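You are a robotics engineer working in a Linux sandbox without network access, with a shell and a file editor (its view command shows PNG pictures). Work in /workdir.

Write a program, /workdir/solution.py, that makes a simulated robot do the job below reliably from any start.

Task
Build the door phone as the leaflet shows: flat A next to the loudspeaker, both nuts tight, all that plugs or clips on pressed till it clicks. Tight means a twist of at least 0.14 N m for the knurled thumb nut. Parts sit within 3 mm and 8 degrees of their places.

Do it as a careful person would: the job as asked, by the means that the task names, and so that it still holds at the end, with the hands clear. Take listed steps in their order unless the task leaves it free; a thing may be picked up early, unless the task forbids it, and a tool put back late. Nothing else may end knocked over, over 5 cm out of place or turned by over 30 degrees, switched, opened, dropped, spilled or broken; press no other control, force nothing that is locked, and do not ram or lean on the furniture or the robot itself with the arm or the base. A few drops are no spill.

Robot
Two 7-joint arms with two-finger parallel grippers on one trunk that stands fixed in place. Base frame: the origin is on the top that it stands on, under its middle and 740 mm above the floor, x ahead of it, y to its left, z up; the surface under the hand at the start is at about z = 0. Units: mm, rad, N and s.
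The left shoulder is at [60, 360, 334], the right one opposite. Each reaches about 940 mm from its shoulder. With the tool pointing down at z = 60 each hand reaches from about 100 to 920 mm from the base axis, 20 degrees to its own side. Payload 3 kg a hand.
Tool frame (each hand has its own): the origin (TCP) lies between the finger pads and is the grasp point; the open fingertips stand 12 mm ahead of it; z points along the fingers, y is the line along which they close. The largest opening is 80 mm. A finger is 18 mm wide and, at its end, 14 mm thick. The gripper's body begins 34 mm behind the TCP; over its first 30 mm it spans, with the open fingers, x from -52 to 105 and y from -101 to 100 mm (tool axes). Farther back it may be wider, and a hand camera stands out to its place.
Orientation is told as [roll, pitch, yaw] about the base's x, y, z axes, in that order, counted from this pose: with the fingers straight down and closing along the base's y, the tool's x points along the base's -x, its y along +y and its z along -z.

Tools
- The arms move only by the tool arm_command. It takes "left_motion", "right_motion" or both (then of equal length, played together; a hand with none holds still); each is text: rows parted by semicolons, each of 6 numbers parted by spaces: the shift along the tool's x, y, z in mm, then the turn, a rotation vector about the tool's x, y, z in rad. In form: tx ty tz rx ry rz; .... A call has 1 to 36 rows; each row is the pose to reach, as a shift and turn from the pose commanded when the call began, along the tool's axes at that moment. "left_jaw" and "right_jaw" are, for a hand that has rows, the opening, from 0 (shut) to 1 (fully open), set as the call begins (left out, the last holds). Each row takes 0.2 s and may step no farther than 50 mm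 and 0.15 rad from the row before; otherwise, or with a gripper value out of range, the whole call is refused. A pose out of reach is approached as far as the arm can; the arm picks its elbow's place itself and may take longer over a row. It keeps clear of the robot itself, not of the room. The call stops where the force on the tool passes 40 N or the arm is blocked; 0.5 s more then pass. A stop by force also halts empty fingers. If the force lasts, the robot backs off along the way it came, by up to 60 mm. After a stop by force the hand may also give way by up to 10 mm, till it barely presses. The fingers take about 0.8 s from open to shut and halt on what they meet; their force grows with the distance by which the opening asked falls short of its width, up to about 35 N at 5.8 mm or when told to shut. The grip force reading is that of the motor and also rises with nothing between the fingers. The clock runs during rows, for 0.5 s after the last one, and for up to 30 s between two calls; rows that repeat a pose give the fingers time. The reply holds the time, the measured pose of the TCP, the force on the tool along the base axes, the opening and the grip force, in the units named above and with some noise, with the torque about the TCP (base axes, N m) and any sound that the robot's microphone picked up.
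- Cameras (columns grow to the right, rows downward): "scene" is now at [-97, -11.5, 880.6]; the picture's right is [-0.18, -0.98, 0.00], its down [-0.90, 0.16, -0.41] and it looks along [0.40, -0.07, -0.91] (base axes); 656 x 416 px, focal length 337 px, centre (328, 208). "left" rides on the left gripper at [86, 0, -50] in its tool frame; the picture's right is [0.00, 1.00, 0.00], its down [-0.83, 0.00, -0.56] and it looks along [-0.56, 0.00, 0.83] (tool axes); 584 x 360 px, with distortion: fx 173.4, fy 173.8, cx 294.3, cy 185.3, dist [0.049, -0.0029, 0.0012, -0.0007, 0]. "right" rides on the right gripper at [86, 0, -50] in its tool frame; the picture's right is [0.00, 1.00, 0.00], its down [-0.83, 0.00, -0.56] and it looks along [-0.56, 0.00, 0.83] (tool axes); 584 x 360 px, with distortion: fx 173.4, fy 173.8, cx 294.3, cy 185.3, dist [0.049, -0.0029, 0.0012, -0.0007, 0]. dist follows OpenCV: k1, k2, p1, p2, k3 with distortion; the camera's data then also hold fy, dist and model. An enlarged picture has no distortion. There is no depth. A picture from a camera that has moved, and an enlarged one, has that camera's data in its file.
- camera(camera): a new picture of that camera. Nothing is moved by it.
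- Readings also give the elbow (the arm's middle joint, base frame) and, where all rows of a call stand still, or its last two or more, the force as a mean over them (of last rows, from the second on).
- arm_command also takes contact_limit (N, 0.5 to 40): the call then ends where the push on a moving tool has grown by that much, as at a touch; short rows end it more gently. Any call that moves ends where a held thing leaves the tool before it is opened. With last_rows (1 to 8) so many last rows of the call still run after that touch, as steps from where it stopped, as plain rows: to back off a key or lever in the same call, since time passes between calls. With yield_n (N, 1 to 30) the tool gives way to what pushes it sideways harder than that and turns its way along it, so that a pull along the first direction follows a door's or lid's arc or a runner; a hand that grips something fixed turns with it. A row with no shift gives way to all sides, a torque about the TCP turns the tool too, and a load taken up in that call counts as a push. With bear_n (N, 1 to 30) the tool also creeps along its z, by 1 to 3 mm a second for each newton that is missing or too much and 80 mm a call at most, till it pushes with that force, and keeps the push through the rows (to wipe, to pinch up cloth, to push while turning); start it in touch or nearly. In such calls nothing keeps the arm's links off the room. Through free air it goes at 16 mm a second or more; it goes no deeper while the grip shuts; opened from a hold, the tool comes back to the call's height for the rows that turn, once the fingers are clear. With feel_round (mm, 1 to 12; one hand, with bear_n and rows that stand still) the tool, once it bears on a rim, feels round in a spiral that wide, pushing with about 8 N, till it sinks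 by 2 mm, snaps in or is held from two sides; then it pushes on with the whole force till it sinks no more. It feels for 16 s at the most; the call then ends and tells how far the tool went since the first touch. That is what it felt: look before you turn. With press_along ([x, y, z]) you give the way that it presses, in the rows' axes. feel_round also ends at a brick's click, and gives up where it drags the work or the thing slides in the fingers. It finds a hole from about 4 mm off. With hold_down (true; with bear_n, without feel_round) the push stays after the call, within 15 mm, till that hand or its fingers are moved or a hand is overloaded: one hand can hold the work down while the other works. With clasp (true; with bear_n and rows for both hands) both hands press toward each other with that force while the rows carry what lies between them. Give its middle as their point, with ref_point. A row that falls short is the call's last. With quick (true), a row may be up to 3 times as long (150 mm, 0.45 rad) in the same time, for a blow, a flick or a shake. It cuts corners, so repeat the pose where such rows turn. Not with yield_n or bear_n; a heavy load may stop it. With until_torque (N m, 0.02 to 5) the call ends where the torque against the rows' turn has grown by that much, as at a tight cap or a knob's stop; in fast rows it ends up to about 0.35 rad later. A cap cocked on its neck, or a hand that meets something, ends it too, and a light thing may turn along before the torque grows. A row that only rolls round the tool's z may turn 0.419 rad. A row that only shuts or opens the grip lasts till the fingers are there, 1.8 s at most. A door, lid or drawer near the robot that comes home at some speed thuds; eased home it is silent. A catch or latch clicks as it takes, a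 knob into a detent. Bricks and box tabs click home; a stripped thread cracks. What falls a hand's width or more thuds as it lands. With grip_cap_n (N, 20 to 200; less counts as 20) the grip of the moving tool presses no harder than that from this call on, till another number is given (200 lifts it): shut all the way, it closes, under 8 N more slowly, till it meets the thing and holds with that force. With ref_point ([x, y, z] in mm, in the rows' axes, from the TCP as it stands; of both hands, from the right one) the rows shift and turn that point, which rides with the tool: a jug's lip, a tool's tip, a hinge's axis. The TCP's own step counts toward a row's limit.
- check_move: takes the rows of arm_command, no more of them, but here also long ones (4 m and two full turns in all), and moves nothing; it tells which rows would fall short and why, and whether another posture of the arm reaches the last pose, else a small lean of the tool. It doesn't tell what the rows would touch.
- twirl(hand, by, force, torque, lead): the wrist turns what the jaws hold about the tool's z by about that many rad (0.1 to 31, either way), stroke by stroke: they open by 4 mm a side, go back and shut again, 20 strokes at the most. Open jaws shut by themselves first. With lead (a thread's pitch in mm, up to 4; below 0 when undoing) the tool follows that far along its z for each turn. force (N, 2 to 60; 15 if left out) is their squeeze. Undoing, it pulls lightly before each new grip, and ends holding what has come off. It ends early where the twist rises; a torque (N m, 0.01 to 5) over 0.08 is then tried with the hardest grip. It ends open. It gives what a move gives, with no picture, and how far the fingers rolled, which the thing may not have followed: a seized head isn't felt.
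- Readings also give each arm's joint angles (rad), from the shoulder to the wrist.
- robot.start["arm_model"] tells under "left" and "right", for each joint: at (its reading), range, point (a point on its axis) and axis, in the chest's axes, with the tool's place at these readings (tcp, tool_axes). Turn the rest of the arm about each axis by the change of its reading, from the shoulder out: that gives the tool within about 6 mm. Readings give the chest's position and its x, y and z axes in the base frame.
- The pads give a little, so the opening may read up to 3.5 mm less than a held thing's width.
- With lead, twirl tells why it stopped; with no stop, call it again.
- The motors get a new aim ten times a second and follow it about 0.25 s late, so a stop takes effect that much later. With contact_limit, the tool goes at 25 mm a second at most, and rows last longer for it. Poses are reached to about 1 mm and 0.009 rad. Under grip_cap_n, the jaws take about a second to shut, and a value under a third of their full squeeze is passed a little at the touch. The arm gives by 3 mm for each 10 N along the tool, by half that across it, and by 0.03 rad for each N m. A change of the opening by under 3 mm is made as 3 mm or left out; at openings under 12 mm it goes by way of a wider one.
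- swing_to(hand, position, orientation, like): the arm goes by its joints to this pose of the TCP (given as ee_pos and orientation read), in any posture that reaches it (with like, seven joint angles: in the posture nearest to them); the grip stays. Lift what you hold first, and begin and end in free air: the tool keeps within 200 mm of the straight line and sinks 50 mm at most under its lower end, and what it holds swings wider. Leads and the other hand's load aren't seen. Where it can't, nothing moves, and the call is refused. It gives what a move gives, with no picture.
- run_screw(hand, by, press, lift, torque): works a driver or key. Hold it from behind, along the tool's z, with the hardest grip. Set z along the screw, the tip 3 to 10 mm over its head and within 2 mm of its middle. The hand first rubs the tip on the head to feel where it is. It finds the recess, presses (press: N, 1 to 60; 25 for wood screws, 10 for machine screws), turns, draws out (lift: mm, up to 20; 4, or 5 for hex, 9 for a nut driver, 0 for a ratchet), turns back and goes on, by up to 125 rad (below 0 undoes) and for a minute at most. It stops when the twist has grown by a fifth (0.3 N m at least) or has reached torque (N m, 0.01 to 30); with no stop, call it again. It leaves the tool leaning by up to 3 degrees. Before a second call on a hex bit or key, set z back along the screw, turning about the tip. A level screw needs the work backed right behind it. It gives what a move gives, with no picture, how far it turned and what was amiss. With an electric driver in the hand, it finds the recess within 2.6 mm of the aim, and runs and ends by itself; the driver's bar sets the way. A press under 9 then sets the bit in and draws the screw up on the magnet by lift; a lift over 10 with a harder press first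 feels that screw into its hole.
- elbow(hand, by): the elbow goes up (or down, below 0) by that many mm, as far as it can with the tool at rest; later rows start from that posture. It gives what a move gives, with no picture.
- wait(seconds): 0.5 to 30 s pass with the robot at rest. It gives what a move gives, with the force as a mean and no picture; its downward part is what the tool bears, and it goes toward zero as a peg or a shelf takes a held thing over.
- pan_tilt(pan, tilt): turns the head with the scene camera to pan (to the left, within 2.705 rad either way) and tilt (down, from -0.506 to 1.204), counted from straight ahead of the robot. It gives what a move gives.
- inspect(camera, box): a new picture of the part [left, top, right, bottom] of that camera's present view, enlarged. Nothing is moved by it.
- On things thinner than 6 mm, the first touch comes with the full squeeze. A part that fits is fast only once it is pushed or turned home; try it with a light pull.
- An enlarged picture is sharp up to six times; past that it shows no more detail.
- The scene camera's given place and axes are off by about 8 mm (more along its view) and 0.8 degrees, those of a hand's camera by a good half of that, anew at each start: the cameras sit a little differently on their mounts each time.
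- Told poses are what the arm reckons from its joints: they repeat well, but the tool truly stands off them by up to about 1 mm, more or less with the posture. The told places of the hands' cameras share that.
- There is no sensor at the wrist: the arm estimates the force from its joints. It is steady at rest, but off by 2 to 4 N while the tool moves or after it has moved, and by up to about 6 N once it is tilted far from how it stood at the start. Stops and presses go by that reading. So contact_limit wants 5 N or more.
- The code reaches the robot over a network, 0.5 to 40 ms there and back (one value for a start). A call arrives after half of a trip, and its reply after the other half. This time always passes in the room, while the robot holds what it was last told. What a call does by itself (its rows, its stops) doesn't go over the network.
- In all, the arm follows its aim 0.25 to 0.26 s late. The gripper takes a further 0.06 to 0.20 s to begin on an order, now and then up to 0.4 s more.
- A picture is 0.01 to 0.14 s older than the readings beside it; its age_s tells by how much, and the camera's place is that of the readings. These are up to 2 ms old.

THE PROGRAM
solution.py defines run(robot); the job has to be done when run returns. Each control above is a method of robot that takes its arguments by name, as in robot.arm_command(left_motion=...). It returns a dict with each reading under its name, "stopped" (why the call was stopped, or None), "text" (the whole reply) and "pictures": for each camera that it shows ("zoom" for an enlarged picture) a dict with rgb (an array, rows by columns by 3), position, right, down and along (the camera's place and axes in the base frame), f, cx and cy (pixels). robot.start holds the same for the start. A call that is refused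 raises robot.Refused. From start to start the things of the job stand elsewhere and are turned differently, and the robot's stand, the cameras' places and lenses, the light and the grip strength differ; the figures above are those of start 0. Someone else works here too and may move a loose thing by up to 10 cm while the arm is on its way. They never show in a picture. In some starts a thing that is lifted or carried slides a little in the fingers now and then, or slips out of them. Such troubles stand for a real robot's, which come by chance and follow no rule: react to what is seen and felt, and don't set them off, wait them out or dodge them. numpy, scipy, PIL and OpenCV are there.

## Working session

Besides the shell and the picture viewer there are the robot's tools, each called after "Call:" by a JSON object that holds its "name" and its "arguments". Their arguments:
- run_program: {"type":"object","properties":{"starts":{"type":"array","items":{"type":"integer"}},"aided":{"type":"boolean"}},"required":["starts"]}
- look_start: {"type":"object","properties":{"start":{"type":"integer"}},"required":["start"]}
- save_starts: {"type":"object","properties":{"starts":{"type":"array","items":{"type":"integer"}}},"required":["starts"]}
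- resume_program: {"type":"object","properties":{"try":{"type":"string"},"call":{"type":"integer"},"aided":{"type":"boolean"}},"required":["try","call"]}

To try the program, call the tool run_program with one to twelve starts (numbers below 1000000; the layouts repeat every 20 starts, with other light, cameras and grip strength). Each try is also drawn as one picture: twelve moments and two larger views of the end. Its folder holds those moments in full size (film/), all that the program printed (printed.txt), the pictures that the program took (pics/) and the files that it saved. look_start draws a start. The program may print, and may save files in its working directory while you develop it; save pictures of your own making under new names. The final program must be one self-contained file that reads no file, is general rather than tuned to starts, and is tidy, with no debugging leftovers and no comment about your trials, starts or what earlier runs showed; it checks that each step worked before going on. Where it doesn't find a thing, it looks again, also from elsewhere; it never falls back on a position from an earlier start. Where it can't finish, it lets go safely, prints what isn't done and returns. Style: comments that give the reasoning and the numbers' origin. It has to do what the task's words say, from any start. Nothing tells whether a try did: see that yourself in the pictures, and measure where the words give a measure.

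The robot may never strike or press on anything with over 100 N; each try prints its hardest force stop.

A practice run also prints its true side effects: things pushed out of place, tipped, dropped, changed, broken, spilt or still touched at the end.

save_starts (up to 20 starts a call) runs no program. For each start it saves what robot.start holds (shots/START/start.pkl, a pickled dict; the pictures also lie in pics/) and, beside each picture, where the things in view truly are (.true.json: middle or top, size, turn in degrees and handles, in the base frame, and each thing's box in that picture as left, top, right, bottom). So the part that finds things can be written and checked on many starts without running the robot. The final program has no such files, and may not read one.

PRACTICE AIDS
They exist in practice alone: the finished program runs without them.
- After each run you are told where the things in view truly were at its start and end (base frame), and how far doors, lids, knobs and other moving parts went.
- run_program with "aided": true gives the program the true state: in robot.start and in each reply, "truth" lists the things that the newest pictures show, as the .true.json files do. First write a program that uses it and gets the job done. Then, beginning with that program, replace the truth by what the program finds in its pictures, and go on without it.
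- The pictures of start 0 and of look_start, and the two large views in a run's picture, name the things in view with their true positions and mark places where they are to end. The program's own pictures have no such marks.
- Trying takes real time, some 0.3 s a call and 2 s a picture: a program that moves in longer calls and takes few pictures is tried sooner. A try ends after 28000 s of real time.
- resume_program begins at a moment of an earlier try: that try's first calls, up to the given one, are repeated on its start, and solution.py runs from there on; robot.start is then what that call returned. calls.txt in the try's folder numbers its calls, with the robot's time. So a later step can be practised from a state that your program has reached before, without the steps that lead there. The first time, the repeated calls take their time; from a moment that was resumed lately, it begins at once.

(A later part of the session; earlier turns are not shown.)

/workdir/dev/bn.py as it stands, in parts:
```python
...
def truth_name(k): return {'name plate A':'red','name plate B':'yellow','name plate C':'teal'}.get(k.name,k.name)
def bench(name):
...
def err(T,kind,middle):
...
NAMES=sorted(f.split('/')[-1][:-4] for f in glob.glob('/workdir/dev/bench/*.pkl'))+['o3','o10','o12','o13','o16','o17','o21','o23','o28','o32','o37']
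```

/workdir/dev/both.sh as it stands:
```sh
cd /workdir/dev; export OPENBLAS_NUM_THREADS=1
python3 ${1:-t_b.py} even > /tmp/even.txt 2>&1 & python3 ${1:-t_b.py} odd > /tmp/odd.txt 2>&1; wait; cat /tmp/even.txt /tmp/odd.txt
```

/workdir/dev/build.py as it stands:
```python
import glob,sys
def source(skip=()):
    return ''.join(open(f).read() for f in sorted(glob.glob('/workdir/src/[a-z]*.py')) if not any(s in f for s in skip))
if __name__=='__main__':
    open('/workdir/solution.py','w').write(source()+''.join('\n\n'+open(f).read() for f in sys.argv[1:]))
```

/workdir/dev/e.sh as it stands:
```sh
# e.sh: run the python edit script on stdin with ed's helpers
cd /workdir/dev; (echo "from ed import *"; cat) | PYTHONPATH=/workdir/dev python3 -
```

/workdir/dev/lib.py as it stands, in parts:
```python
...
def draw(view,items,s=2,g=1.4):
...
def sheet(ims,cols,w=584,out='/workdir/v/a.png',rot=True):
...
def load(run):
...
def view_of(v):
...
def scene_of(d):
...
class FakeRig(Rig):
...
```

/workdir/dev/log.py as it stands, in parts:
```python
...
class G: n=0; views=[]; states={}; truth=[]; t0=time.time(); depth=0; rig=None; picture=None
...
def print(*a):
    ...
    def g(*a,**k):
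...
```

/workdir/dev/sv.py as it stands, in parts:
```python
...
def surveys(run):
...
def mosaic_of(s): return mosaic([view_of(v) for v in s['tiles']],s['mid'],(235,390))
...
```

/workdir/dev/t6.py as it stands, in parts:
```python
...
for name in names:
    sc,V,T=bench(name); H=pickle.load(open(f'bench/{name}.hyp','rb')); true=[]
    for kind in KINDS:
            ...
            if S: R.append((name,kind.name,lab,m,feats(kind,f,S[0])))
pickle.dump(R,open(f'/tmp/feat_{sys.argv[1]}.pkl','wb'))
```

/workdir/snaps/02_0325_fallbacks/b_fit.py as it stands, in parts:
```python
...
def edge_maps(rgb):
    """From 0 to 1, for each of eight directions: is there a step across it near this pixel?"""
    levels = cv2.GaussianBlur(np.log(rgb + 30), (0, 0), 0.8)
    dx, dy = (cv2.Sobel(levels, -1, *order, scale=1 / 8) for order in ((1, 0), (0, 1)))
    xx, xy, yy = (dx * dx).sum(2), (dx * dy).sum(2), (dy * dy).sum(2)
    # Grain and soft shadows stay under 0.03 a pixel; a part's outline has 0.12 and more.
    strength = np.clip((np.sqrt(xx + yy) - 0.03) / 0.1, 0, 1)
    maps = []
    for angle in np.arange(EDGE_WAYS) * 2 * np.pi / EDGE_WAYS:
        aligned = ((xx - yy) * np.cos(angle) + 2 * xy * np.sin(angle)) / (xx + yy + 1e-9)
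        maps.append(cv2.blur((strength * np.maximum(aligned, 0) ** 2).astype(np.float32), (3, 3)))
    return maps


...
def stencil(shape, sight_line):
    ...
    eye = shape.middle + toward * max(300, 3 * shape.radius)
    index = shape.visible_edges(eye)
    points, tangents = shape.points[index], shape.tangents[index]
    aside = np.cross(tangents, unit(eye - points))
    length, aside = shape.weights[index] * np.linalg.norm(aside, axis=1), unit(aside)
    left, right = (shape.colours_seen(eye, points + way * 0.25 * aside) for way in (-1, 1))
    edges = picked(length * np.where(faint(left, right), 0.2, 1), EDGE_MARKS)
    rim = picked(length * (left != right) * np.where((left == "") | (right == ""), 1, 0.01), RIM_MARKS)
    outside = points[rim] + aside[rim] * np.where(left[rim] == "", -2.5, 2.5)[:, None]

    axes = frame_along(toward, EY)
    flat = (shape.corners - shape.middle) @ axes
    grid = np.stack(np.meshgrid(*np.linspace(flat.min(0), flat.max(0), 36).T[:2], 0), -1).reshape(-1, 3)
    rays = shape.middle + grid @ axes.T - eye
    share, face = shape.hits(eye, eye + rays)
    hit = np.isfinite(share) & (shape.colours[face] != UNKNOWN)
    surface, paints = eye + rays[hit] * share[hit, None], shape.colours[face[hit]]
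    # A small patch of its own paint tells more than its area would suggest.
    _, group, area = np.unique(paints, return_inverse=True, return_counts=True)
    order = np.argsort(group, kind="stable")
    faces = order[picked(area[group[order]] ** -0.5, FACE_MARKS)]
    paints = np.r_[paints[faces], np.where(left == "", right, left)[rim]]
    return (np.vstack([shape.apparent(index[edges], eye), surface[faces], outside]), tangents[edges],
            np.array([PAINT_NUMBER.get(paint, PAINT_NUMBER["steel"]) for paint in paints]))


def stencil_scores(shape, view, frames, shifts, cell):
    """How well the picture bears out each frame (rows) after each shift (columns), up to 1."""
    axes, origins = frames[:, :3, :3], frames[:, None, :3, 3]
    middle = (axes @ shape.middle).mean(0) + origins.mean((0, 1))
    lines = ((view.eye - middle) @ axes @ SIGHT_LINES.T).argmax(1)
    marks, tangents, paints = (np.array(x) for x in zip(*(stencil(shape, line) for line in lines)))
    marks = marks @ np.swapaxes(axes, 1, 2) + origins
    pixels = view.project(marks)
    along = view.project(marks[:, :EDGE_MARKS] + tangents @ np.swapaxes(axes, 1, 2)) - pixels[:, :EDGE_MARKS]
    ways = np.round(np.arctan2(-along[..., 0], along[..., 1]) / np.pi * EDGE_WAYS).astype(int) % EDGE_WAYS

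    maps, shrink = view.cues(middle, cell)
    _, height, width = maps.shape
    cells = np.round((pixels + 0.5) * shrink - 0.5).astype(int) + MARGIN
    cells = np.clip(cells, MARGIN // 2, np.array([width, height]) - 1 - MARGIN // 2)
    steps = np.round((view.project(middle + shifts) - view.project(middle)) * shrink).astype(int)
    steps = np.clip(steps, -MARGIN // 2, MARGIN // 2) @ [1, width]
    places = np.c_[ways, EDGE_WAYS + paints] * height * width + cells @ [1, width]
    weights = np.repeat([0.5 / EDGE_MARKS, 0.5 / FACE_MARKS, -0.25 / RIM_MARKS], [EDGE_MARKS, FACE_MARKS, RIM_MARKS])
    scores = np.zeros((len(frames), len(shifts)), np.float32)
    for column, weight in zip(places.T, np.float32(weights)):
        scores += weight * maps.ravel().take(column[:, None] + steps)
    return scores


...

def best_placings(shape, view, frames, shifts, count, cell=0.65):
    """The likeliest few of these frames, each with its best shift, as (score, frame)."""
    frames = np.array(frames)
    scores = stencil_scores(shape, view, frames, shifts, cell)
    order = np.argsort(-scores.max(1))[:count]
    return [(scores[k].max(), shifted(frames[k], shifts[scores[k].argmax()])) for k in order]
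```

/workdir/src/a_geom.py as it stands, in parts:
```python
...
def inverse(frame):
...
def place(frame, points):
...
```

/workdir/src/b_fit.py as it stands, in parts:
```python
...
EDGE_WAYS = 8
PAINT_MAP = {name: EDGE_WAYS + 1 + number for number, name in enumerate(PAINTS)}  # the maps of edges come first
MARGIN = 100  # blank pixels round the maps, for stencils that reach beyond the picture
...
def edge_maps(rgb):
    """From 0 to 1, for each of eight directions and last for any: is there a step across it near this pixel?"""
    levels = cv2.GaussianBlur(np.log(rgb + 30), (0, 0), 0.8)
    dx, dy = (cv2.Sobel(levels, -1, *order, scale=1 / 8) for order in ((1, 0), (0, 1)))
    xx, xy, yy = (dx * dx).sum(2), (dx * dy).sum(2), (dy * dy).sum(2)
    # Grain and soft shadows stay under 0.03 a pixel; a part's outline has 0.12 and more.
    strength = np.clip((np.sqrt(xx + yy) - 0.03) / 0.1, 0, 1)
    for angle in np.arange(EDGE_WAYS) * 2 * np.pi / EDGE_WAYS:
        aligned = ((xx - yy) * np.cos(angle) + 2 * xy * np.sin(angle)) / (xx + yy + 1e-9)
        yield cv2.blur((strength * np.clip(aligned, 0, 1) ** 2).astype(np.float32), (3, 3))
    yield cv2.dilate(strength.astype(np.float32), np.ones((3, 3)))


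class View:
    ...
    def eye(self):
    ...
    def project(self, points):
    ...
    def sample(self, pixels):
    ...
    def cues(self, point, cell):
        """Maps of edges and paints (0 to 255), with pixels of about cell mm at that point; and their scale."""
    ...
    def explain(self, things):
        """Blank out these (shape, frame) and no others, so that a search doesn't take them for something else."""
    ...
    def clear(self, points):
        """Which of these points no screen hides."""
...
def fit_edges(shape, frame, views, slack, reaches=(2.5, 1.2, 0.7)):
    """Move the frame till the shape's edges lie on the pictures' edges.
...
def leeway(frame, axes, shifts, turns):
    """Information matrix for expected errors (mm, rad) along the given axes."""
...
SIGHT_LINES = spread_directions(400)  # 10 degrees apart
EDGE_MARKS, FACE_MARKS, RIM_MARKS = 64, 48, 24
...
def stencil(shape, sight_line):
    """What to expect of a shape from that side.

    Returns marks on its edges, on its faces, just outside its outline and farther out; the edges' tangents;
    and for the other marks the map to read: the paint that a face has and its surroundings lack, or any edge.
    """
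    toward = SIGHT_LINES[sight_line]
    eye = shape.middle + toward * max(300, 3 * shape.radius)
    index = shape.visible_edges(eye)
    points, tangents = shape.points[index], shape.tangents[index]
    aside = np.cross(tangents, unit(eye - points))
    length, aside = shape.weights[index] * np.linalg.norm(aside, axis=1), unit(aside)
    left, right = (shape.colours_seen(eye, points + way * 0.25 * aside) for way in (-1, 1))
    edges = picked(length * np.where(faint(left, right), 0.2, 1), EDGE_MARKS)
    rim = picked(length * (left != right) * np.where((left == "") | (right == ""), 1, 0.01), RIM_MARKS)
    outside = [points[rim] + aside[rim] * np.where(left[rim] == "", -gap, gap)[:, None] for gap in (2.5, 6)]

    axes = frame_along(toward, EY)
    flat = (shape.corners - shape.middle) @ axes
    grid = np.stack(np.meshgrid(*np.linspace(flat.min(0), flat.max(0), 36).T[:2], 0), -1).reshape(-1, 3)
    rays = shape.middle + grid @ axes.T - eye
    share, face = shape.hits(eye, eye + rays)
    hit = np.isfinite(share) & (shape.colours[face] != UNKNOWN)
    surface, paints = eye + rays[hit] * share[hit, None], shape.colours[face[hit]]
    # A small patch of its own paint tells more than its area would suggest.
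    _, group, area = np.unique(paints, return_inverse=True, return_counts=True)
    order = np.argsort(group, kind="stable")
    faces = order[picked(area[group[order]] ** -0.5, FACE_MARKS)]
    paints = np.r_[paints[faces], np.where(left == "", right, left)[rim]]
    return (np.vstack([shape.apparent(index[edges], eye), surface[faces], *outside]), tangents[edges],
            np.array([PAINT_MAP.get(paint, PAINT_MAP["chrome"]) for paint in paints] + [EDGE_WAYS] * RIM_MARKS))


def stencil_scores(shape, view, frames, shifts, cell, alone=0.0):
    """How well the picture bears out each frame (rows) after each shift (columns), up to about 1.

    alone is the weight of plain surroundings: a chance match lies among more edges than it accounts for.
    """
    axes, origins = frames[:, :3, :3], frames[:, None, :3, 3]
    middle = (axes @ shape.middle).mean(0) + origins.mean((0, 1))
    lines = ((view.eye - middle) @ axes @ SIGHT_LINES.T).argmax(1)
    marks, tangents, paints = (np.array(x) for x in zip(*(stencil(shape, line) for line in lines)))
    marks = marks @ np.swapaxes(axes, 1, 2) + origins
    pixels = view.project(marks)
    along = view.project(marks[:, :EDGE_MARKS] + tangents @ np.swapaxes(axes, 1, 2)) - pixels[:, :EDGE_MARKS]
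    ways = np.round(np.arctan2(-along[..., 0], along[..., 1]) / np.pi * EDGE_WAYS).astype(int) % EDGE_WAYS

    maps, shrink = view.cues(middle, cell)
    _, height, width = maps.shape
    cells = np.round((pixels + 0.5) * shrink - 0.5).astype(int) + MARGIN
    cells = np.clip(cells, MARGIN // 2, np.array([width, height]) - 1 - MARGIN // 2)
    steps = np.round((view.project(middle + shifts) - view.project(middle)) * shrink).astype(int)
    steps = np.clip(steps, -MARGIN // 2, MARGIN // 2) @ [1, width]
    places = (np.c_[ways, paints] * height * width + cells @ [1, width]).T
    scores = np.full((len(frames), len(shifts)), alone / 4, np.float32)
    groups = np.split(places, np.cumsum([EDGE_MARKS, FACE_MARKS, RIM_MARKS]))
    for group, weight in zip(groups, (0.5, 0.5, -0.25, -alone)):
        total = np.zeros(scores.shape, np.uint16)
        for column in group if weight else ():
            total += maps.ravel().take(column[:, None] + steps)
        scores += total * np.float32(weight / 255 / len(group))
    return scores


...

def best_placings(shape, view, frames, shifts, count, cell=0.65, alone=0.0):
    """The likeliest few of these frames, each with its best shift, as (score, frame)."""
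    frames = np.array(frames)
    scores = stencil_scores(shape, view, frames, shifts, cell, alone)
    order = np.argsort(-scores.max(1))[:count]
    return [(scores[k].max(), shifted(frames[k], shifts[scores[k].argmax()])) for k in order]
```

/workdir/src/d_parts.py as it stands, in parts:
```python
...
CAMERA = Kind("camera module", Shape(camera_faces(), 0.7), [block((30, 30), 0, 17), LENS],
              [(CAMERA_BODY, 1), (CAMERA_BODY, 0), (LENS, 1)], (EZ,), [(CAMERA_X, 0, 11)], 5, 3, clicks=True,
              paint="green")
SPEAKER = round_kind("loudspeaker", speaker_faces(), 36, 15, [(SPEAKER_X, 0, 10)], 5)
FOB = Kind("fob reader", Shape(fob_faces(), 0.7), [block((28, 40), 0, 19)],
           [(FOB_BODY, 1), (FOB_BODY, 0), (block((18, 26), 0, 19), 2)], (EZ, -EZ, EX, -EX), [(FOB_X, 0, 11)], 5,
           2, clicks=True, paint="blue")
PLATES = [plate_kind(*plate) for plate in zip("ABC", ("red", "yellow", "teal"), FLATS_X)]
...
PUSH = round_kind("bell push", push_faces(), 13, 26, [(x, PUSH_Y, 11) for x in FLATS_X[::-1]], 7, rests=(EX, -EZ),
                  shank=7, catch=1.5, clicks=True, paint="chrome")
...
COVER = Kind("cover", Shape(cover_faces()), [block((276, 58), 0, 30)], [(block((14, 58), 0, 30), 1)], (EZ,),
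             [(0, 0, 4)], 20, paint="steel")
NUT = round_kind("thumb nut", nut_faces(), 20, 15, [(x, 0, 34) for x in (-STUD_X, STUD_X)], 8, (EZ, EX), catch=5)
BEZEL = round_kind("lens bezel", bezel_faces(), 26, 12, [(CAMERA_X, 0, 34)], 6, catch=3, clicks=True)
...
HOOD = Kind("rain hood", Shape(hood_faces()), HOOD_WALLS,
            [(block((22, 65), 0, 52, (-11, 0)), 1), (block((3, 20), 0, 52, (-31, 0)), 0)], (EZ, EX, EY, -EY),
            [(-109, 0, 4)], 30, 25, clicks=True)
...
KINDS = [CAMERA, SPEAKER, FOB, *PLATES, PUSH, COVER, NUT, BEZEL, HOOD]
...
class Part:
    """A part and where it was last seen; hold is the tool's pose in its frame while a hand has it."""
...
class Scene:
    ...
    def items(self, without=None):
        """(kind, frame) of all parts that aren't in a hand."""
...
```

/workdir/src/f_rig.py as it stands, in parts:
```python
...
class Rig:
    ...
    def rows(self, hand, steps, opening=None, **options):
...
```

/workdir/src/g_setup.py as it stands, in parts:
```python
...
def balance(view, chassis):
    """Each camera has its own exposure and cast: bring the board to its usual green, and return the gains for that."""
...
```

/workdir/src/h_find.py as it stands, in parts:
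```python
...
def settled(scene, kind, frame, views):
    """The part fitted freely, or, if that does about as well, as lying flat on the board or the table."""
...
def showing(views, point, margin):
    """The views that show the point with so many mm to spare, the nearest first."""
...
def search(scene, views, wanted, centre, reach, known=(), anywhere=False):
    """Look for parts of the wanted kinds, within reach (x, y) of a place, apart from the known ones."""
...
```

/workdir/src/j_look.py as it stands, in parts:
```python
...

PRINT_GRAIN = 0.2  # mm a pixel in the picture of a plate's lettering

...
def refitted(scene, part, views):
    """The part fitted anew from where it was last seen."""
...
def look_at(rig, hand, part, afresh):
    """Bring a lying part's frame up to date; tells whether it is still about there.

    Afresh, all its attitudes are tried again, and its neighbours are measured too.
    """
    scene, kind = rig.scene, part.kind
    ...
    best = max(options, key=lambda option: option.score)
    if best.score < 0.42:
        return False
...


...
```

```bash
cd /workdir/dev; export OPENBLAS_NUM_THREADS=1; cat > t9.py <<'EOF'
# K="PUSH .." t9.py even|odd|names : search for one kind, the kinds before it being known; true and false scores, features
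import bn,resource,os
from bn import *
import lib
names=NAMES[0::2] if sys.argv[1]=='even' else NAMES[1::2] if sys.argv[1]=='odd' else sys.argv[1].split(',')
_s=lib.sightings_of; H=[]
def feats(kind,f,v):
    shape=kind.shape; m=place(f,shape.middle); fit=fit_edges(shape,f,[v],leeway(f,np.eye(3),[.1]*3,[.001]*3),(0.7,))
    line=((v.eye-m)@f[:3,:3]@SIGHT_LINES.T).argmax(); marks,tang,paints=stencil(shape,line); maps,sh=v.cues(m,.65)
    P=place(f,marks); px=v.project(P); al=v.project(P[:64]+tang@f[:3,:3].T)-px[:64]; ways=np.round(np.arctan2(-al[:,0],al[:,1])/np.pi*8).astype(int)%8
    c=np.clip(np.round((px+.5)*sh-.5).astype(int)+MARGIN,0,np.array(maps.shape[:0:-1])-1); x=maps[np.r_[ways,paints],c[:,1],c[:,0]]/255
    doubt=3*shape.radius; F=x[64:112]; pp=paints[:48]
    return [(fit.found*fit.length+.3*doubt)/(fit.length+doubt)]+[g.mean() for g in np.split(x,[64,112,136])]+[min(F[pp==q].mean() for q in set(pp))]
def so(scene,kind,views,*a):
    r=_s(scene,kind,views,*a); H.extend(r)
    for p in r:
        v=(showing(views,p.middle,-20) or views)[0]; p.feats=feats(kind,p.frame,v)
        p.crop=np.uint8(np.clip(cv2.getRectSubPix(v.rgb,(int(kind.shape.radius*3.4+24),)*2,tuple(map(float,v.project(p.middle)))),0,255))
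    return r
lib.sightings_of=so
order=(*PLATES,FOB,SPEAKER,CAMERA,COVER,BEZEL,NUT,HOOD,PUSH); R=[]
for name in names:
    sc,V,T=bench(name); old=pickle.load(open(f'bench/{name}.hyp','rb')); o=[]
    for kind in [globals()[k] for k in os.environ['K'].split()]:
        known=[Part(KINDS[h[0]],h[1],h[2]) for h in old if h[3] and order.index(KINDS[h[0]])<order.index(kind) and err(T,KINDS[h[0]],place(h[1],KINDS[h[0]].shape.middle))[0]<8]
        H.clear(); lib.search(sc,V,[kind]*len(kind.seats),place(sc.chassis,[0,23,0]),(200,540),known)
        true=[]
        for t in [t for t in T if truth_name(kind) in t['name']]:
            p=max([p for p in H if np.linalg.norm(p.middle-t['centre'])<15],key=lambda p:p.score,default=None)
            d=p and np.linalg.norm(p.middle-t['centre'])
            true.append('NONE' if p is None else '%.2f'%p.score+'T'*int(t['centre'][2]<12 and kind is PUSH)+('(d%d)'%d if d>4 else '')+'L'*(8<t['tilt']<82))
            if p: R.append((name,kind.name,1,p.score,p.feats,p.crop))
        Fs=[p for p in H if err(T,kind,p.middle)[0]>=15+kind.shape.radius/2]; R+=[(name,kind.name,0,p.score,p.feats,p.crop) for p in Fs]
        f=max(Fs,key=lambda p:p.score,default=None)
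        o.append('%s %s'%(kind.name.split()[-1][:4],' '.join(sorted(true)))+(' | %.2f@%d,%d'%(f.score,*place(inverse(sc.chassis),f.middle)[:2]) if f and f.score>.3 else ''))
    print(name,' ;; '.join(o),flush=True)
pickle.dump(R,open(f'/tmp/feat_{sys.argv[1]}.pkl','wb'))
EOF
cat > t7.py <<'EOF'
import pickle,numpy as np,cv2,sys
np.set_printoptions(precision=2,suppress=True,linewidth=170)
R=pickle.load(open('/tmp/feat_even.pkl','rb'))+pickle.load(open('/tmp/feat_odd.pkl','rb')); rows=[]
for k in sorted({r[1] for r in R}):
    S=[sorted([r for r in R if r[1]==k and r[2]==l],key=lambda r:r[3]*(2*l-1)) for l in (1,0)]
    X=[np.array([r[4] for r in s]) for s in S if s]
    print(k,[len(x) for x in X],'T',X[0].mean(0),'min',X[0].min(0),'F',X[-1].mean(0),'max',X[-1].max(0))
    for al,mn in ((0,0),(.6,0),(0,1),(.3,.5),(.6,1)):
        w=np.array([.5,.25,.25*(1-mn),-.125,-al/2,.25*mn]); s=[x@w+al/8 for x in X]
        print('   ',al,mn,np.sort(s[0])[:4],np.sort(s[-1])[::-1][:4])
    ims=[]
    for r in S[0][:5]+S[1][:5]:
        p=cv2.resize(r[5],(120,120),interpolation=cv2.INTER_CUBIC)[...,::-1].copy(); cv2.putText(p,'%s %s %.2f'%(r[0],'FT'[r[2]],r[3]),(2,12),0,.42,(0,0,255)); ims.append(p)
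    rows.append(np.hstack(ims+[ims[0]*0]*(10-len(ims))))
cv2.imwrite('/workdir/v/a.png',np.vstack(rows))
EOF
time K="BEZEL NUT HOOD PUSH" bash both.sh t9.py | sed 's/ ;; push.*//'; python3 t7.py
```

```text
0 beze 0.70 ;; nut 0.65 0.70 | 0.31@-338,121 ;; hood 0.59
2 beze 0.73 | 0.31@237,65 ;; nut 0.66 0.73 | 0.35@-345,35 ;; hood 0.60
44 beze 0.70 | 0.30@116,77 ;; nut 0.70 0.72 | 0.34@-281,142 ;; hood 0.50 | 0.33@-314,149
49 beze 0.68 ;; nut 0.60 0.71 ;; hood 0.41 | 0.31@-395,102
50 beze 0.58 | 0.48@-102,182 ;; nut 0.64 0.72 | 0.38@-284,142 ;; hood 0.59 | 0.31@-274,102
52 beze 0.71(d4)L | 0.37@195,58 ;; nut 0.68 0.71 | 0.43@-119,-104 ;; hood 0.49
54 beze 0.67 | 0.30@220,121 ;; nut 0.67 0.67 ;; hood 0.41(d9)
56 beze 0.71 | 0.33@197,92 ;; nut 0.65 0.65 | 0.37@-555,-144 ;; hood 0.47
58 beze 0.67 | 0.31@248,112 ;; nut 0.66 0.73 | 0.36@-293,65 ;; hood 0.52
66 beze 0.61 ;; nut 0.61 0.71 | 0.36@408,-62 ;; hood 0.56 | 0.33@-333,153
7 beze 0.68 | 0.31@237,66 ;; nut 0.65 0.68 | 0.31@253,100 ;; hood 0.55
o3 beze 0.76 ;; nut 0.61 0.70 | 0.47@-294,186 ;; hood 0.59
o12 beze 0.73(d4)L | 0.49@-268,96 ;; nut 0.68 0.70 | 0.36@-270,163 ;; hood 0.58 | 0.32@-249,187
o16 beze 0.77 | 0.32@198,92 ;; nut 0.63 0.66 | 0.34@-556,4 ;; hood 0.47
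o21 beze 0.75 | 0.34@-265,217 ;; nut 0.65 0.70 | 0.49@-260,216 ;; hood 0.44(d11)L
o28 beze 0.78 | 0.32@182,49 ;; nut 0.66 0.68 ;; hood 0.46 | 0.31@-288,218
o37 beze 0.68 | 0.31@-308,205 ;; nut 0.66 0.71 | 0.42@-312,204 ;; hood 0.69 | 0.35@-281,219
1 beze 0.68 | 0.34@-264,217 ;; nut 0.67 0.72 | 0.49@-259,217 ;; hood 0.54(d6)L
43 beze 0.72 | 0.30@168,142 ;; nut 0.69 0.72 | 0.47@-251,178 ;; hood 0.58
46 beze 0.61 | 0.30@250,109 ;; nut 0.64 0.71 | 0.39@-302,140 ;; hood 0.59 | 0.35@-335,154
5 beze 0.67 | 0.30@132,66 ;; nut 0.68 0.72 ;; hood 0.58 | 0.30@-287,172
51 beze 0.67 | 0.31@164,93 ;; nut 0.69 0.73 ;; hood 0.49
53 beze 0.66 ;; nut 0.65 0.72 | 0.39@-342,104 ;; hood 0.51 | 0.31@-376,99
55 beze 0.63 | 0.31@163,69 ;; nut 0.69 0.73 | 0.34@-317,129 ;; hood 0.60
57 beze 0.64 | 0.33@-307,201 ;; nut 0.67 0.72 | 0.45@-306,200 ;; hood 0.69 | 0.31@-280,220
59 beze 0.64 | 0.30@111,63 ;; nut 0.69 0.75 | 0.33@-327,87 ;; hood 0.53
69 beze 0.64 ;; nut 0.57 0.71 | 0.35@-475,-7 ;; hood 0.40(d5)
8 beze 0.68 | 0.34@185,47 ;; nut 0.62 0.65 | 0.32@-217,48 ;; hood 0.53 | 0.31@-291,217
o10 beze 0.66 | 0.31@175,112 ;; nut 0.65 0.72 | 0.39@-283,144 ;; hood 0.64 | 0.31@-275,102
o13 beze 0.70 | 0.30@161,68 ;; nut 0.63 0.73 | 0.38@-341,105 ;; hood 0.56
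o17 beze 0.70 | 0.34@-306,204 ;; nut 0.65 0.73 | 0.41@-255,207 ;; hood 0.66 | 0.36@-279,221
o23 beze 0.75 | 0.30@272,102 ;; nut 0.62 0.69 | 0.43@-251,181 ;; hood 0.63
o32 beze 0.70(d7)L | 0.55@13,192 ;; nut 0.61 0.68 | 0.36@-266,163 ;; hood 0.58 | 0.34@-166,215
bell push [99, 389] T [0.52 0.45 0.81 0.13 0.16 0.77] min [0.36 0.26 0.5  0.   0.03 0.32] F [0.28 0.15 0.63 0.19 0.16 0.51] max [0.5  0.48 0.99 0.48 0.7  0.99]
    0 0 [0.41 0.42 0.43 0.45] [0.49 0.48 0.47 0.47]
    0.6 0 [0.45 0.45 0.45 0.46] [0.49 0.47 0.47 0.47]
    0 1 [0.36 0.4  0.41 0.44] [0.47 0.47 0.46 0.45]
    0.3 0.5 [0.41 0.43 0.43 0.46] [0.48 0.47 0.46 0.45]
    0.6 1 [0.4  0.43 0.44 0.45] [0.47 0.46 0.45 0.44]
lens bezel [33, 207] T [0.67 0.63 0.87 0.17 0.1  0.78] min [0.53 0.41 0.8  0.   0.06 0.63] F [0.27 0.22 0.59 0.17 0.1  0.56] max [0.6  0.59 0.95 0.62 0.54 0.95]
    0 0 [0.58 0.61 0.61 0.63] [0.57 0.57 0.55 0.53]
    0.6 0 [0.62 0.65 0.66 0.67] [0.63 0.61 0.58 0.56]
    0 1 [0.54 0.57 0.59 0.59] [0.57 0.52 0.48 0.48]
    0.3 0.5 [0.58 0.61 0.63 0.63] [0.6  0.54 0.54 0.52]
    0.6 1 [0.59 0.61 0.62 0.63] [0.63 0.55 0.54 0.54]
rain hood [33, 196] T [0.53 0.44 0.79 0.11 0.07 0.79] min [0.36 0.25 0.53 0.01 0.01 0.53] F [0.25 0.17 0.47 0.1  0.11 0.47] max [0.51 0.34 0.72 0.37 0.35 0.72]
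    0 0 [0.4  0.45 0.46 0.47] [0.39 0.39 0.38 0.37]
    0.6 0 [0.47 0.52 0.52 0.52] [0.46 0.45 0.43 0.42]
    0 1 [0.4  0.45 0.46 0.47] [0.39 0.39 0.38 0.37]
    0.3 0.5 [0.44 0.49 0.49 0.5 ] [0.42 0.41 0.4  0.4 ]
    0.6 1 [0.47 0.52 0.52 0.52] [0.46 0.45 0.43 0.42]
thumb nut [66, 159] T [0.67 0.64 0.73 0.02 0.06 0.73] min [0.54 0.46 0.6  0.   0.02 0.6 ] F [0.34 0.28 0.78 0.38 0.17 0.78] max [0.5  0.54 0.97 0.86 0.63 0.97]
    0 0 [0.57 0.6  0.61 0.61] [0.55 0.53 0.53 0.53]
    0.6 0 [0.63 0.65 0.66 0.66] [0.59 0.59 0.58 0.58]
    0 1 [0.57 0.6  0.61 0.61] [0.55 0.53 0.53 0.53]
    0.3 0.5 [0.6  0.63 0.63 0.64] [0.57 0.56 0.56 0.55]
    0.6 1 [0.63 0.65 0.66 0.66] [0.59 0.59 0.58 0.58]
real	6m5.054s
user	10m58.281s
sys	0m4.507s
```

View /workdir/v/a.png

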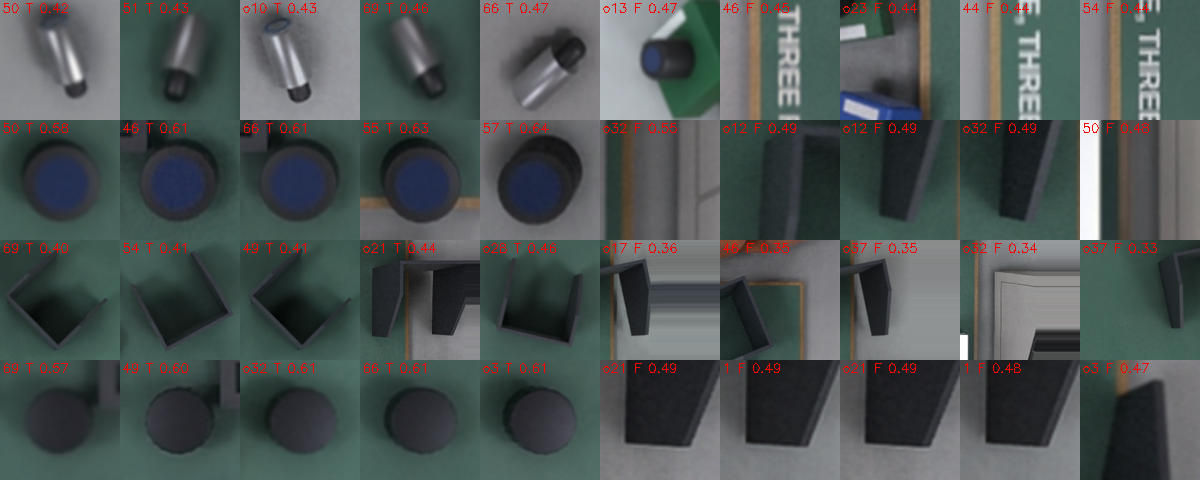

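```bash
cd /workdir/dev; export OPENBLAS_NUM_THREADS=1; cat > t8.py <<'EOF'
from bn import *
ims=[]
for name in ('44','46'):
    sc,V,T=bench(name)
    x,y=np.meshgrid(np.arange(-380,380,.7),np.arange(30,-110,-.7)); P=place(sc.chassis,np.stack([x,y,0*x],-1))
    im=np.where((x<0)[...,None],V[0].sample(V[0].project(P)),V[1].sample(V[1].project(P)))
    w=(im.min(-1)>170)&(y<-55)&(y>-83)&(np.abs(x)<350); print(x[w].min(),x[w].max(),y[w].min(),y[w].max())
    ims.append(np.uint8(np.clip(im,0,255))[...,::-1])
cv2.imwrite('/workdir/v/a.png',np.vstack(ims))
EOF
python3 t8.py
cat > t_look.py <<'EOF'
# t_look.py even|odd|RUNS : replay the logged close looks
import os
from bn import *
import lib
runs=[d.split('/')[-2] for d in sorted(glob.glob('/workdir/runs/029*/log.pkl')+glob.glob('/workdir/runs/03[24]*/log.pkl'))]
runs=runs[0::2] if sys.argv[1]=='even' else runs[1::2] if sys.argv[1]=='odd' else sys.argv[1:]
for run in runs:
    D,S=surveys(run)
    if len(S)<2 or not D['states']: continue
    ch=D['states'][min(D['states'])]['chassis']; gains={s['tiles'][0]['camera']:balance(mosaic_of(s),ch) for s in S[:2]}; o={}; n=0
    for v in D['views']:
        sc=scene_of(v['state']); P=[p for p in sc.loose if np.allclose(p.middle,v['point'])]
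        if not P or v['half'] not in (min(P[0].kind.shape.radius+30,130),min(P[0].kind.shape.radius+15,130)): continue
        p=P[0]; v['gain']=gains[v['camera']]; rig=FakeRig(v['state'],v['reading']); rig.scene=sc; rig.view=lambda *a:view_of(v)
        T=[t for t in v['truth'] if truth_name(p.kind) in t['name']]; d0=err(T,p.kind,p.middle)[0] if T else 99
        if d0>40:
            n+=1
            if n>5: continue
        lib.SURE=0; sc.loose=sc.loose; ok=lib.look_at(rig,v['camera'],p,v['half']==min(p.kind.shape.radius+30,130))
        d=err(T,p.kind,p.middle)[0] if T else 99
        o.setdefault(p.kind.name.split()[-1][:4],[]).append(('X' if d0>40 else '')+('%.2f'%p.score if ok else 'no')+('(d%d)'%d if 3<d and d0<=40 else ''))
    print(run,*['%s %s'%(k,' '.join(x if min(x)<'0.58' or any(len(y)>4 or y=='no' for y in x) else [min(x)])) for k,x in o.items()],sep='; ',flush=True)
EOF
cd ..; bash dev/e.sh <<'EOF'
sub('src/j_look.py',('if best.score < 0.42:','if best.score < SURE:'),('PRINT_GRAIN = 0.2','SURE = 0.42\nPRINT_GRAIN = 0.2'))
sub('src/b_fit.py',
('def stencil_scores(shape, view, frames, shifts, cell, alone=0.0):','def stencil_scores(shape, view, frames, shifts, cell):'),
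('''up to about 1.

    alone is the weight of plain surroundings: a chance match lies among more edges than it accounts for.
    """''','''up to about 1."""'''),
('''    scores = np.full((len(frames), len(shifts)), alone / 4, np.float32)
    groups = np.split(places, np.cumsum([EDGE_MARKS, FACE_MARKS, RIM_MARKS]))
    for group, weight in zip(groups, (0.5, 0.5, -0.25, -alone)):
        total = np.zeros(scores.shape, np.uint16)
        for column in group if weight else ():''','''    scores = np.zeros((len(frames), len(shifts)), np.float32)
    for group, weight in zip(np.split(places, [EDGE_MARKS, EDGE_MARKS + FACE_MARKS]), (0.5, 0.5, -0.25)):
        total = np.zeros(scores.shape, np.uint16)
        for column in group:'''),
('count, cell=0.65, alone=0.0):','count, cell=0.65):'),('shifts, cell, alone)','shifts, cell)'),
('''    Returns marks on its edges, on its faces, just outside its outline and farther out; the edges' tangents;
    and for the other marks the map to read: the paint that a face has and its surroundings lack, or any edge.
''','''    Returns marks on its edges, on its faces and just outside its outline; the edges' tangents;
    and for the other marks the map to read: the paint that a face has and its surroundings lack.
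'''),
('''    outside = [points[rim] + aside[rim] * np.where(left[rim] == "", -gap, gap)[:, None] for gap in (2.5, 6)]''',
 '''    outside = points[rim] + aside[rim] * np.where(left[rim] == "", -2.5, 2.5)[:, None]'''),
('surface[faces], *outside]','surface[faces], outside]'),(' for paint in paints] + [EDGE_WAYS] * RIM_MARKS))',' for paint in paints]))'),
('''    yield cv2.dilate(strength.astype(np.float32), np.ones((3, 3)))
''',''),('for each of eight directions and last for any:','for each of eight directions:'),
('EDGE_WAYS + 1 + number','EDGE_WAYS + number'))
EOF
cd dev; sed -i 's/for g in np.split(x,\[64,112,136\])/for g in np.split(x,[64,112])+[np.zeros(1)]/' t9.py; time bash both.sh t_look.py
```

```text
-70.60000000000502 71.49999999999267 -73.5999999999999 -67.2999999999999
-71.30000000000501 70.79999999999268 -73.5999999999999 -67.2999999999999
029_start0; modu 0.71; loud 0.64; read 0.79; A 0.67; B 0.73
029_start5; modu 0.67; loud 0.60; read 0.76; A 0.70; B 0.75; C 0.68; push 0.58 0.58 0.58 0.57 0.59 0.64 0.61 0.64; cove 0.67; nut 0.71; beze 0.73
032_start0; modu 0.71; loud 0.63; read 0.77; A 0.68; B 0.78; C 0.69; push 0.56 0.58 0.64 0.58 0.62 0.56 0.55 0.51 0.39; cove 0.72; nut 0.69; beze 0.72; hood 0.59
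032_start2; modu 0.69; loud 0.71; read 0.79; A 0.73; B 0.80; C 0.69; push 0.49 0.52 0.62 0.69 0.60 0.60; cove 0.72; nut 0.64; beze 0.75; hood 0.44(d3) 0.57
034_start43; modu 0.71; loud 0.76; read 0.73; A 0.72; B 0.74; C 0.67; push 0.55 0.62 0.55 0.56 0.58 0.58 0.55 0.52 0.59 0.57; cove 0.69; nut 0.71; beze 0.75; hood 0.57 0.63
034_start49; modu 0.69; loud 0.72; read 0.80; A 0.70; B 0.75; C 0.59; push 0.56 0.55 0.57 0.52 0.56 0.55 0.54 0.52; cove 0.67; nut 0.62
034_start7; modu 0.63; loud 0.60; read 0.80; A 0.69; B 0.71; C 0.65 0.55; push 0.52 0.54 0.53 0.50 0.57 0.61 0.54 0.48 0.55 0.53; cove 0.66; nut 0.74; beze 0.69 0.71(d3) X0.05 0.73 0.71; hood 0.55 0.62
029_start1; modu 0.70; loud 0.59; read 0.77; A 0.72; B 0.75; C 0.65; push 0.53 0.48(d5) 0.58 0.57 0.60 0.57 0.58 0.61; cove 0.68; nut 0.59
029_start8; modu 0.72; loud 0.69 0.56; read 0.72; A 0.73; B 0.70; C 0.68; push 0.50 0.55 0.52 0.46 0.57 0.59 0.52 0.49 0.53 0.57; cove 0.70; nut 0.61 0.57 0.75 0.69; beze 0.64
032_start1; modu 0.71; loud 0.60; read 0.79; A 0.73; B 0.76; C 0.67; push 0.60 0.48(d3) 0.63 0.62 0.56 0.54 0.57 0.55 0.49(d15) 0.62; cove 0.67; nut 0.64; beze 0.72; hood 0.52 0.54
032_start8; modu 0.72; loud 0.70 0.56(d4) X0.03 0.69 0.64; read 0.71; A 0.71; B 0.66; C 0.69; push 0.50 0.55 0.53 0.47 0.56 0.59 0.53 0.50 0.53 0.56; cove 0.70; nut 0.61; beze 0.78; hood 0.65
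034_start46; modu 0.61; loud 0.65; read 0.80; A 0.74; B 0.72; C 0.65; push X0.25 0.61 0.61 0.53 0.54 0.67 0.70 0.65 0.62 0.52 0.54 0.23(d20) X0.37 X0.42 X0.34 0.27(d26) X0.34 0.20(d22)
034_start50; modu 0.66 X0.13 0.75 0.75; loud 0.70; read 0.80; A 0.63; B 0.73; C 0.69; push X0.29 0.55 0.52 0.57 0.54 X0.32 X0.31 X0.32 0.26(d27)
real	0m44.784s
user	1m18.721s
sys	0m0.813s
```

View /workdir/v/a.png

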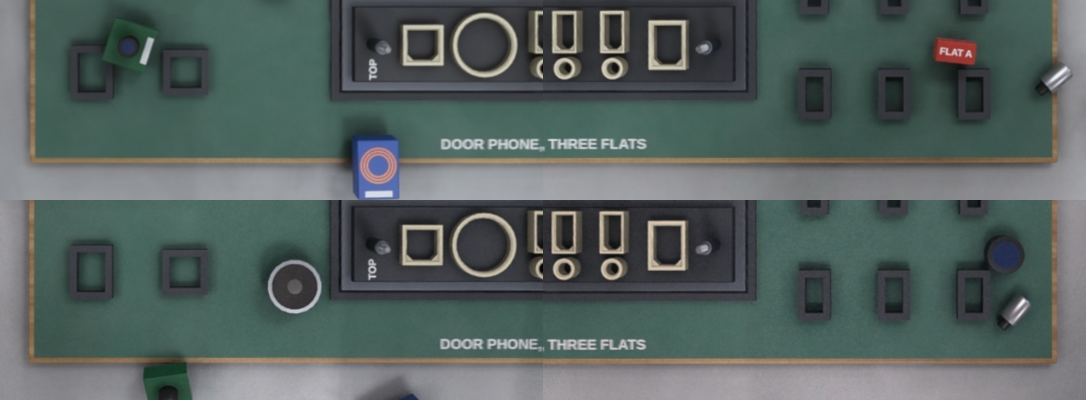

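```bash
cd /workdir/dev; export OPENBLAS_NUM_THREADS=1; python3 - <<'EOF'
s=open('t_look.py').read()
s=s.replace("        o.setdefault(","""        if os.environ.get('SHOW') and ((d0<=20 and (p.score<.475 or d>3)) or (d0>20 and p.score>.36)):
            im=draw(view_of(v),[(p.kind.shape,p.frame)],1); cv2.putText(im,'%s %d %.2f d%d'%(run,v['n'],p.score,d),(5,25),0,.8,(0,0,255),2); IM.append(im)
        o.setdefault(""").replace("for run in runs:","IM=[]\nfor run in runs:")+"if IM: sheet(IM,3,400,rot=False)\n"
open('t_look.py','w').write(s)
EOF
SHOW=1 python3 t_look.py 032_start0 032_start1 029_start1 032_start2 034_start46 029_start8 034_start7 >/dev/null
```

```text
(no output)
```

View /workdir/v/a.png

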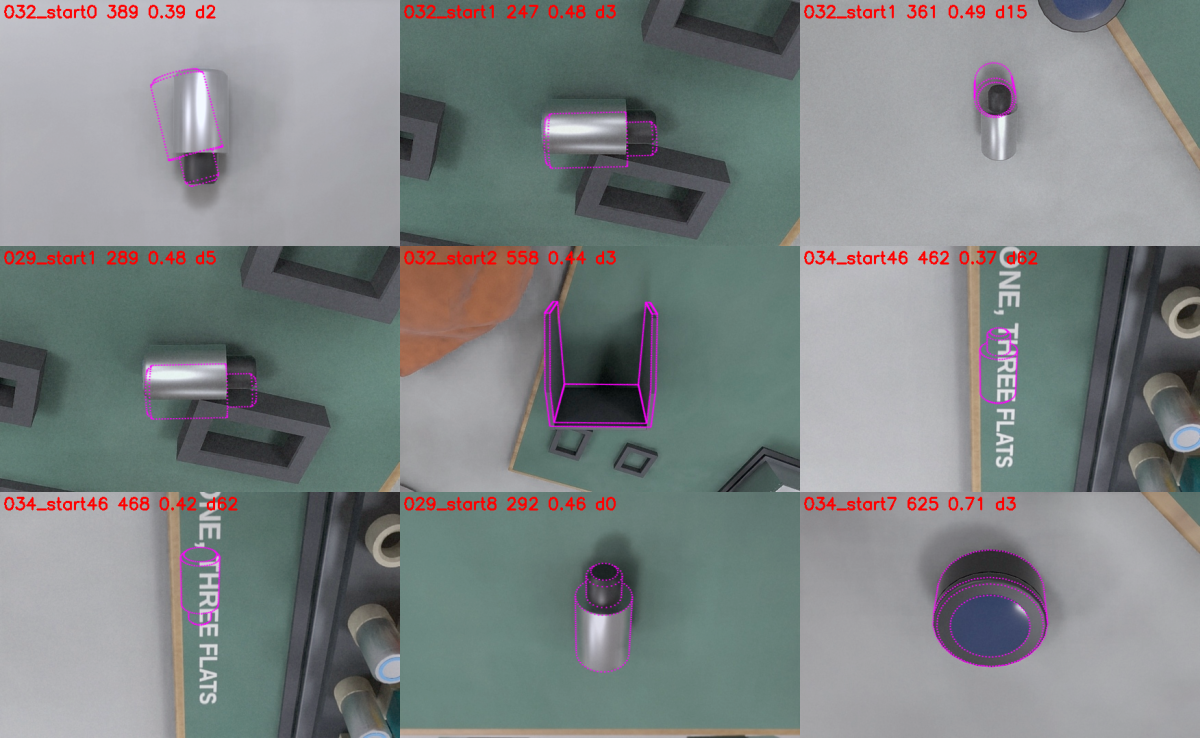

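```bash
cd /workdir/dev; export OPENBLAS_NUM_THREADS=1; cat > t10.py <<'EOF'
from bn import *
import lib
src=open('t9.py').read(); exec(src[src.index('def feats'):src.index('def so(')])
for run,n in (('032_start0',389),('032_start1',247),('032_start1',361),('029_start1',289),('029_start8',292),('032_start2',558)):
    D,S=surveys(run); ch=D['states'][min(D['states'])]['chassis']; gains={s['tiles'][0]['camera']:balance(mosaic_of(s),ch) for s in S[:2]}
    k=[v['n'] for v in D['views']].index(n); v=D['views'][k]; v['gain']=gains[v['camera']]
    sc=scene_of(v['state']); p=[p for p in sc.loose if np.allclose(p.middle,v['point'])][0]; w=view_of(v); w.explain(w.screens)
    nx=scene_of(D['views'][k+1]['state']); q=min([x for x in nx.loose if x.kind is p.kind] or [p],key=lambda x:np.linalg.norm(x.middle-p.middle))
    print(run,n,'half',round(v['half']))
    for lab,o in (('plain',settled(sc,p.kind,p.frame,[w])),('orig',settled(sc,p.kind,q.frame,[w])),('sharp',refitted(sc,p,[w])),*[('search',x) for x in search(sc,[w],[p.kind],p.middle,(0,0),[x for x in sc.loose if x is not p])]):
        w.explain(w.screens); print('   ',lab,'%.2f d%.1f'%(o.score,err(v['truth'],p.kind,o.middle)[0]),np.array(feats(p.kind,o.frame,w)))
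EOF
python3 t10.py
```

```text
032_start0 389 half 29
    plain 0.56 d0.6 [0.57 0.43 0.9  0.56 0.   0.83]
    orig 0.56 d0.6 [0.57 0.43 0.9  0.56 0.   0.83]
    sharp 0.39 d2.7 [0.32 0.31 0.85 0.44 0.   0.85]
    search 0.54 d0.6 [0.57 0.35 0.89 0.55 0.   0.82]
032_start1 247 half 29
    plain 0.61 d1.0 [0.68 0.4  0.76 0.18 0.   0.72]
    orig 0.45 d5.6 [0.39 0.38 0.81 0.38 0.   0.76]
    sharp 0.48 d3.8 [0.36 0.4  0.92 0.21 0.   0.92]
    search 0.56 d1.0 [0.67 0.42 0.83 0.18 0.   0.82]
032_start1 361 half 44
    plain 0.58 d1.4 [0.63 0.43 0.92 0.55 0.   0.84]
    orig 0.58 d1.4 [0.63 0.43 0.92 0.55 0.   0.84]
    sharp 0.44 d3.4 [0.38 0.36 0.91 0.53 0.   0.84]
    search 0.49 d15.9 [0.37 0.57 0.98 0.35 0.   0.98]
029_start1 289 half 29
    plain 0.61 d1.0 [0.68 0.38 0.77 0.16 0.   0.72]
    orig 0.15 d1.5 [0.3 0.  0.  0.  0.  0. ]
    sharp 0.48 d5.5 [0.39 0.37 0.85 0.31 0.   0.81]
    search 0.57 d1.0 [0.68 0.4  0.82 0.2  0.   0.8 ]
029_start8 292 half 29
    plain 0.46 d1.0 [0.44 0.37 0.57 0.03 0.   0.51]
    orig 0.15 d0.7 [0.3 0.  0.  0.  0.  0. ]
    sharp 0.46 d0.9 [0.44 0.38 0.58 0.02 0.   0.52]
    search 0.49 d0.9 [0.44 0.38 0.69 0.02 0.   0.67]
032_start2 558 half 83
    plain 0.50 d1.3 [0.48 0.34 0.86 0.28 0.   0.86]
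    orig 0.50 d1.3 [0.48 0.34 0.86 0.28 0.   0.86]
    sharp 0.44 d3.4 [0.39 0.3  0.8  0.25 0.   0.8 ]
    search 0.43 d3.4 [0.39 0.3  0.8  0.25 0.   0.8 ]
```

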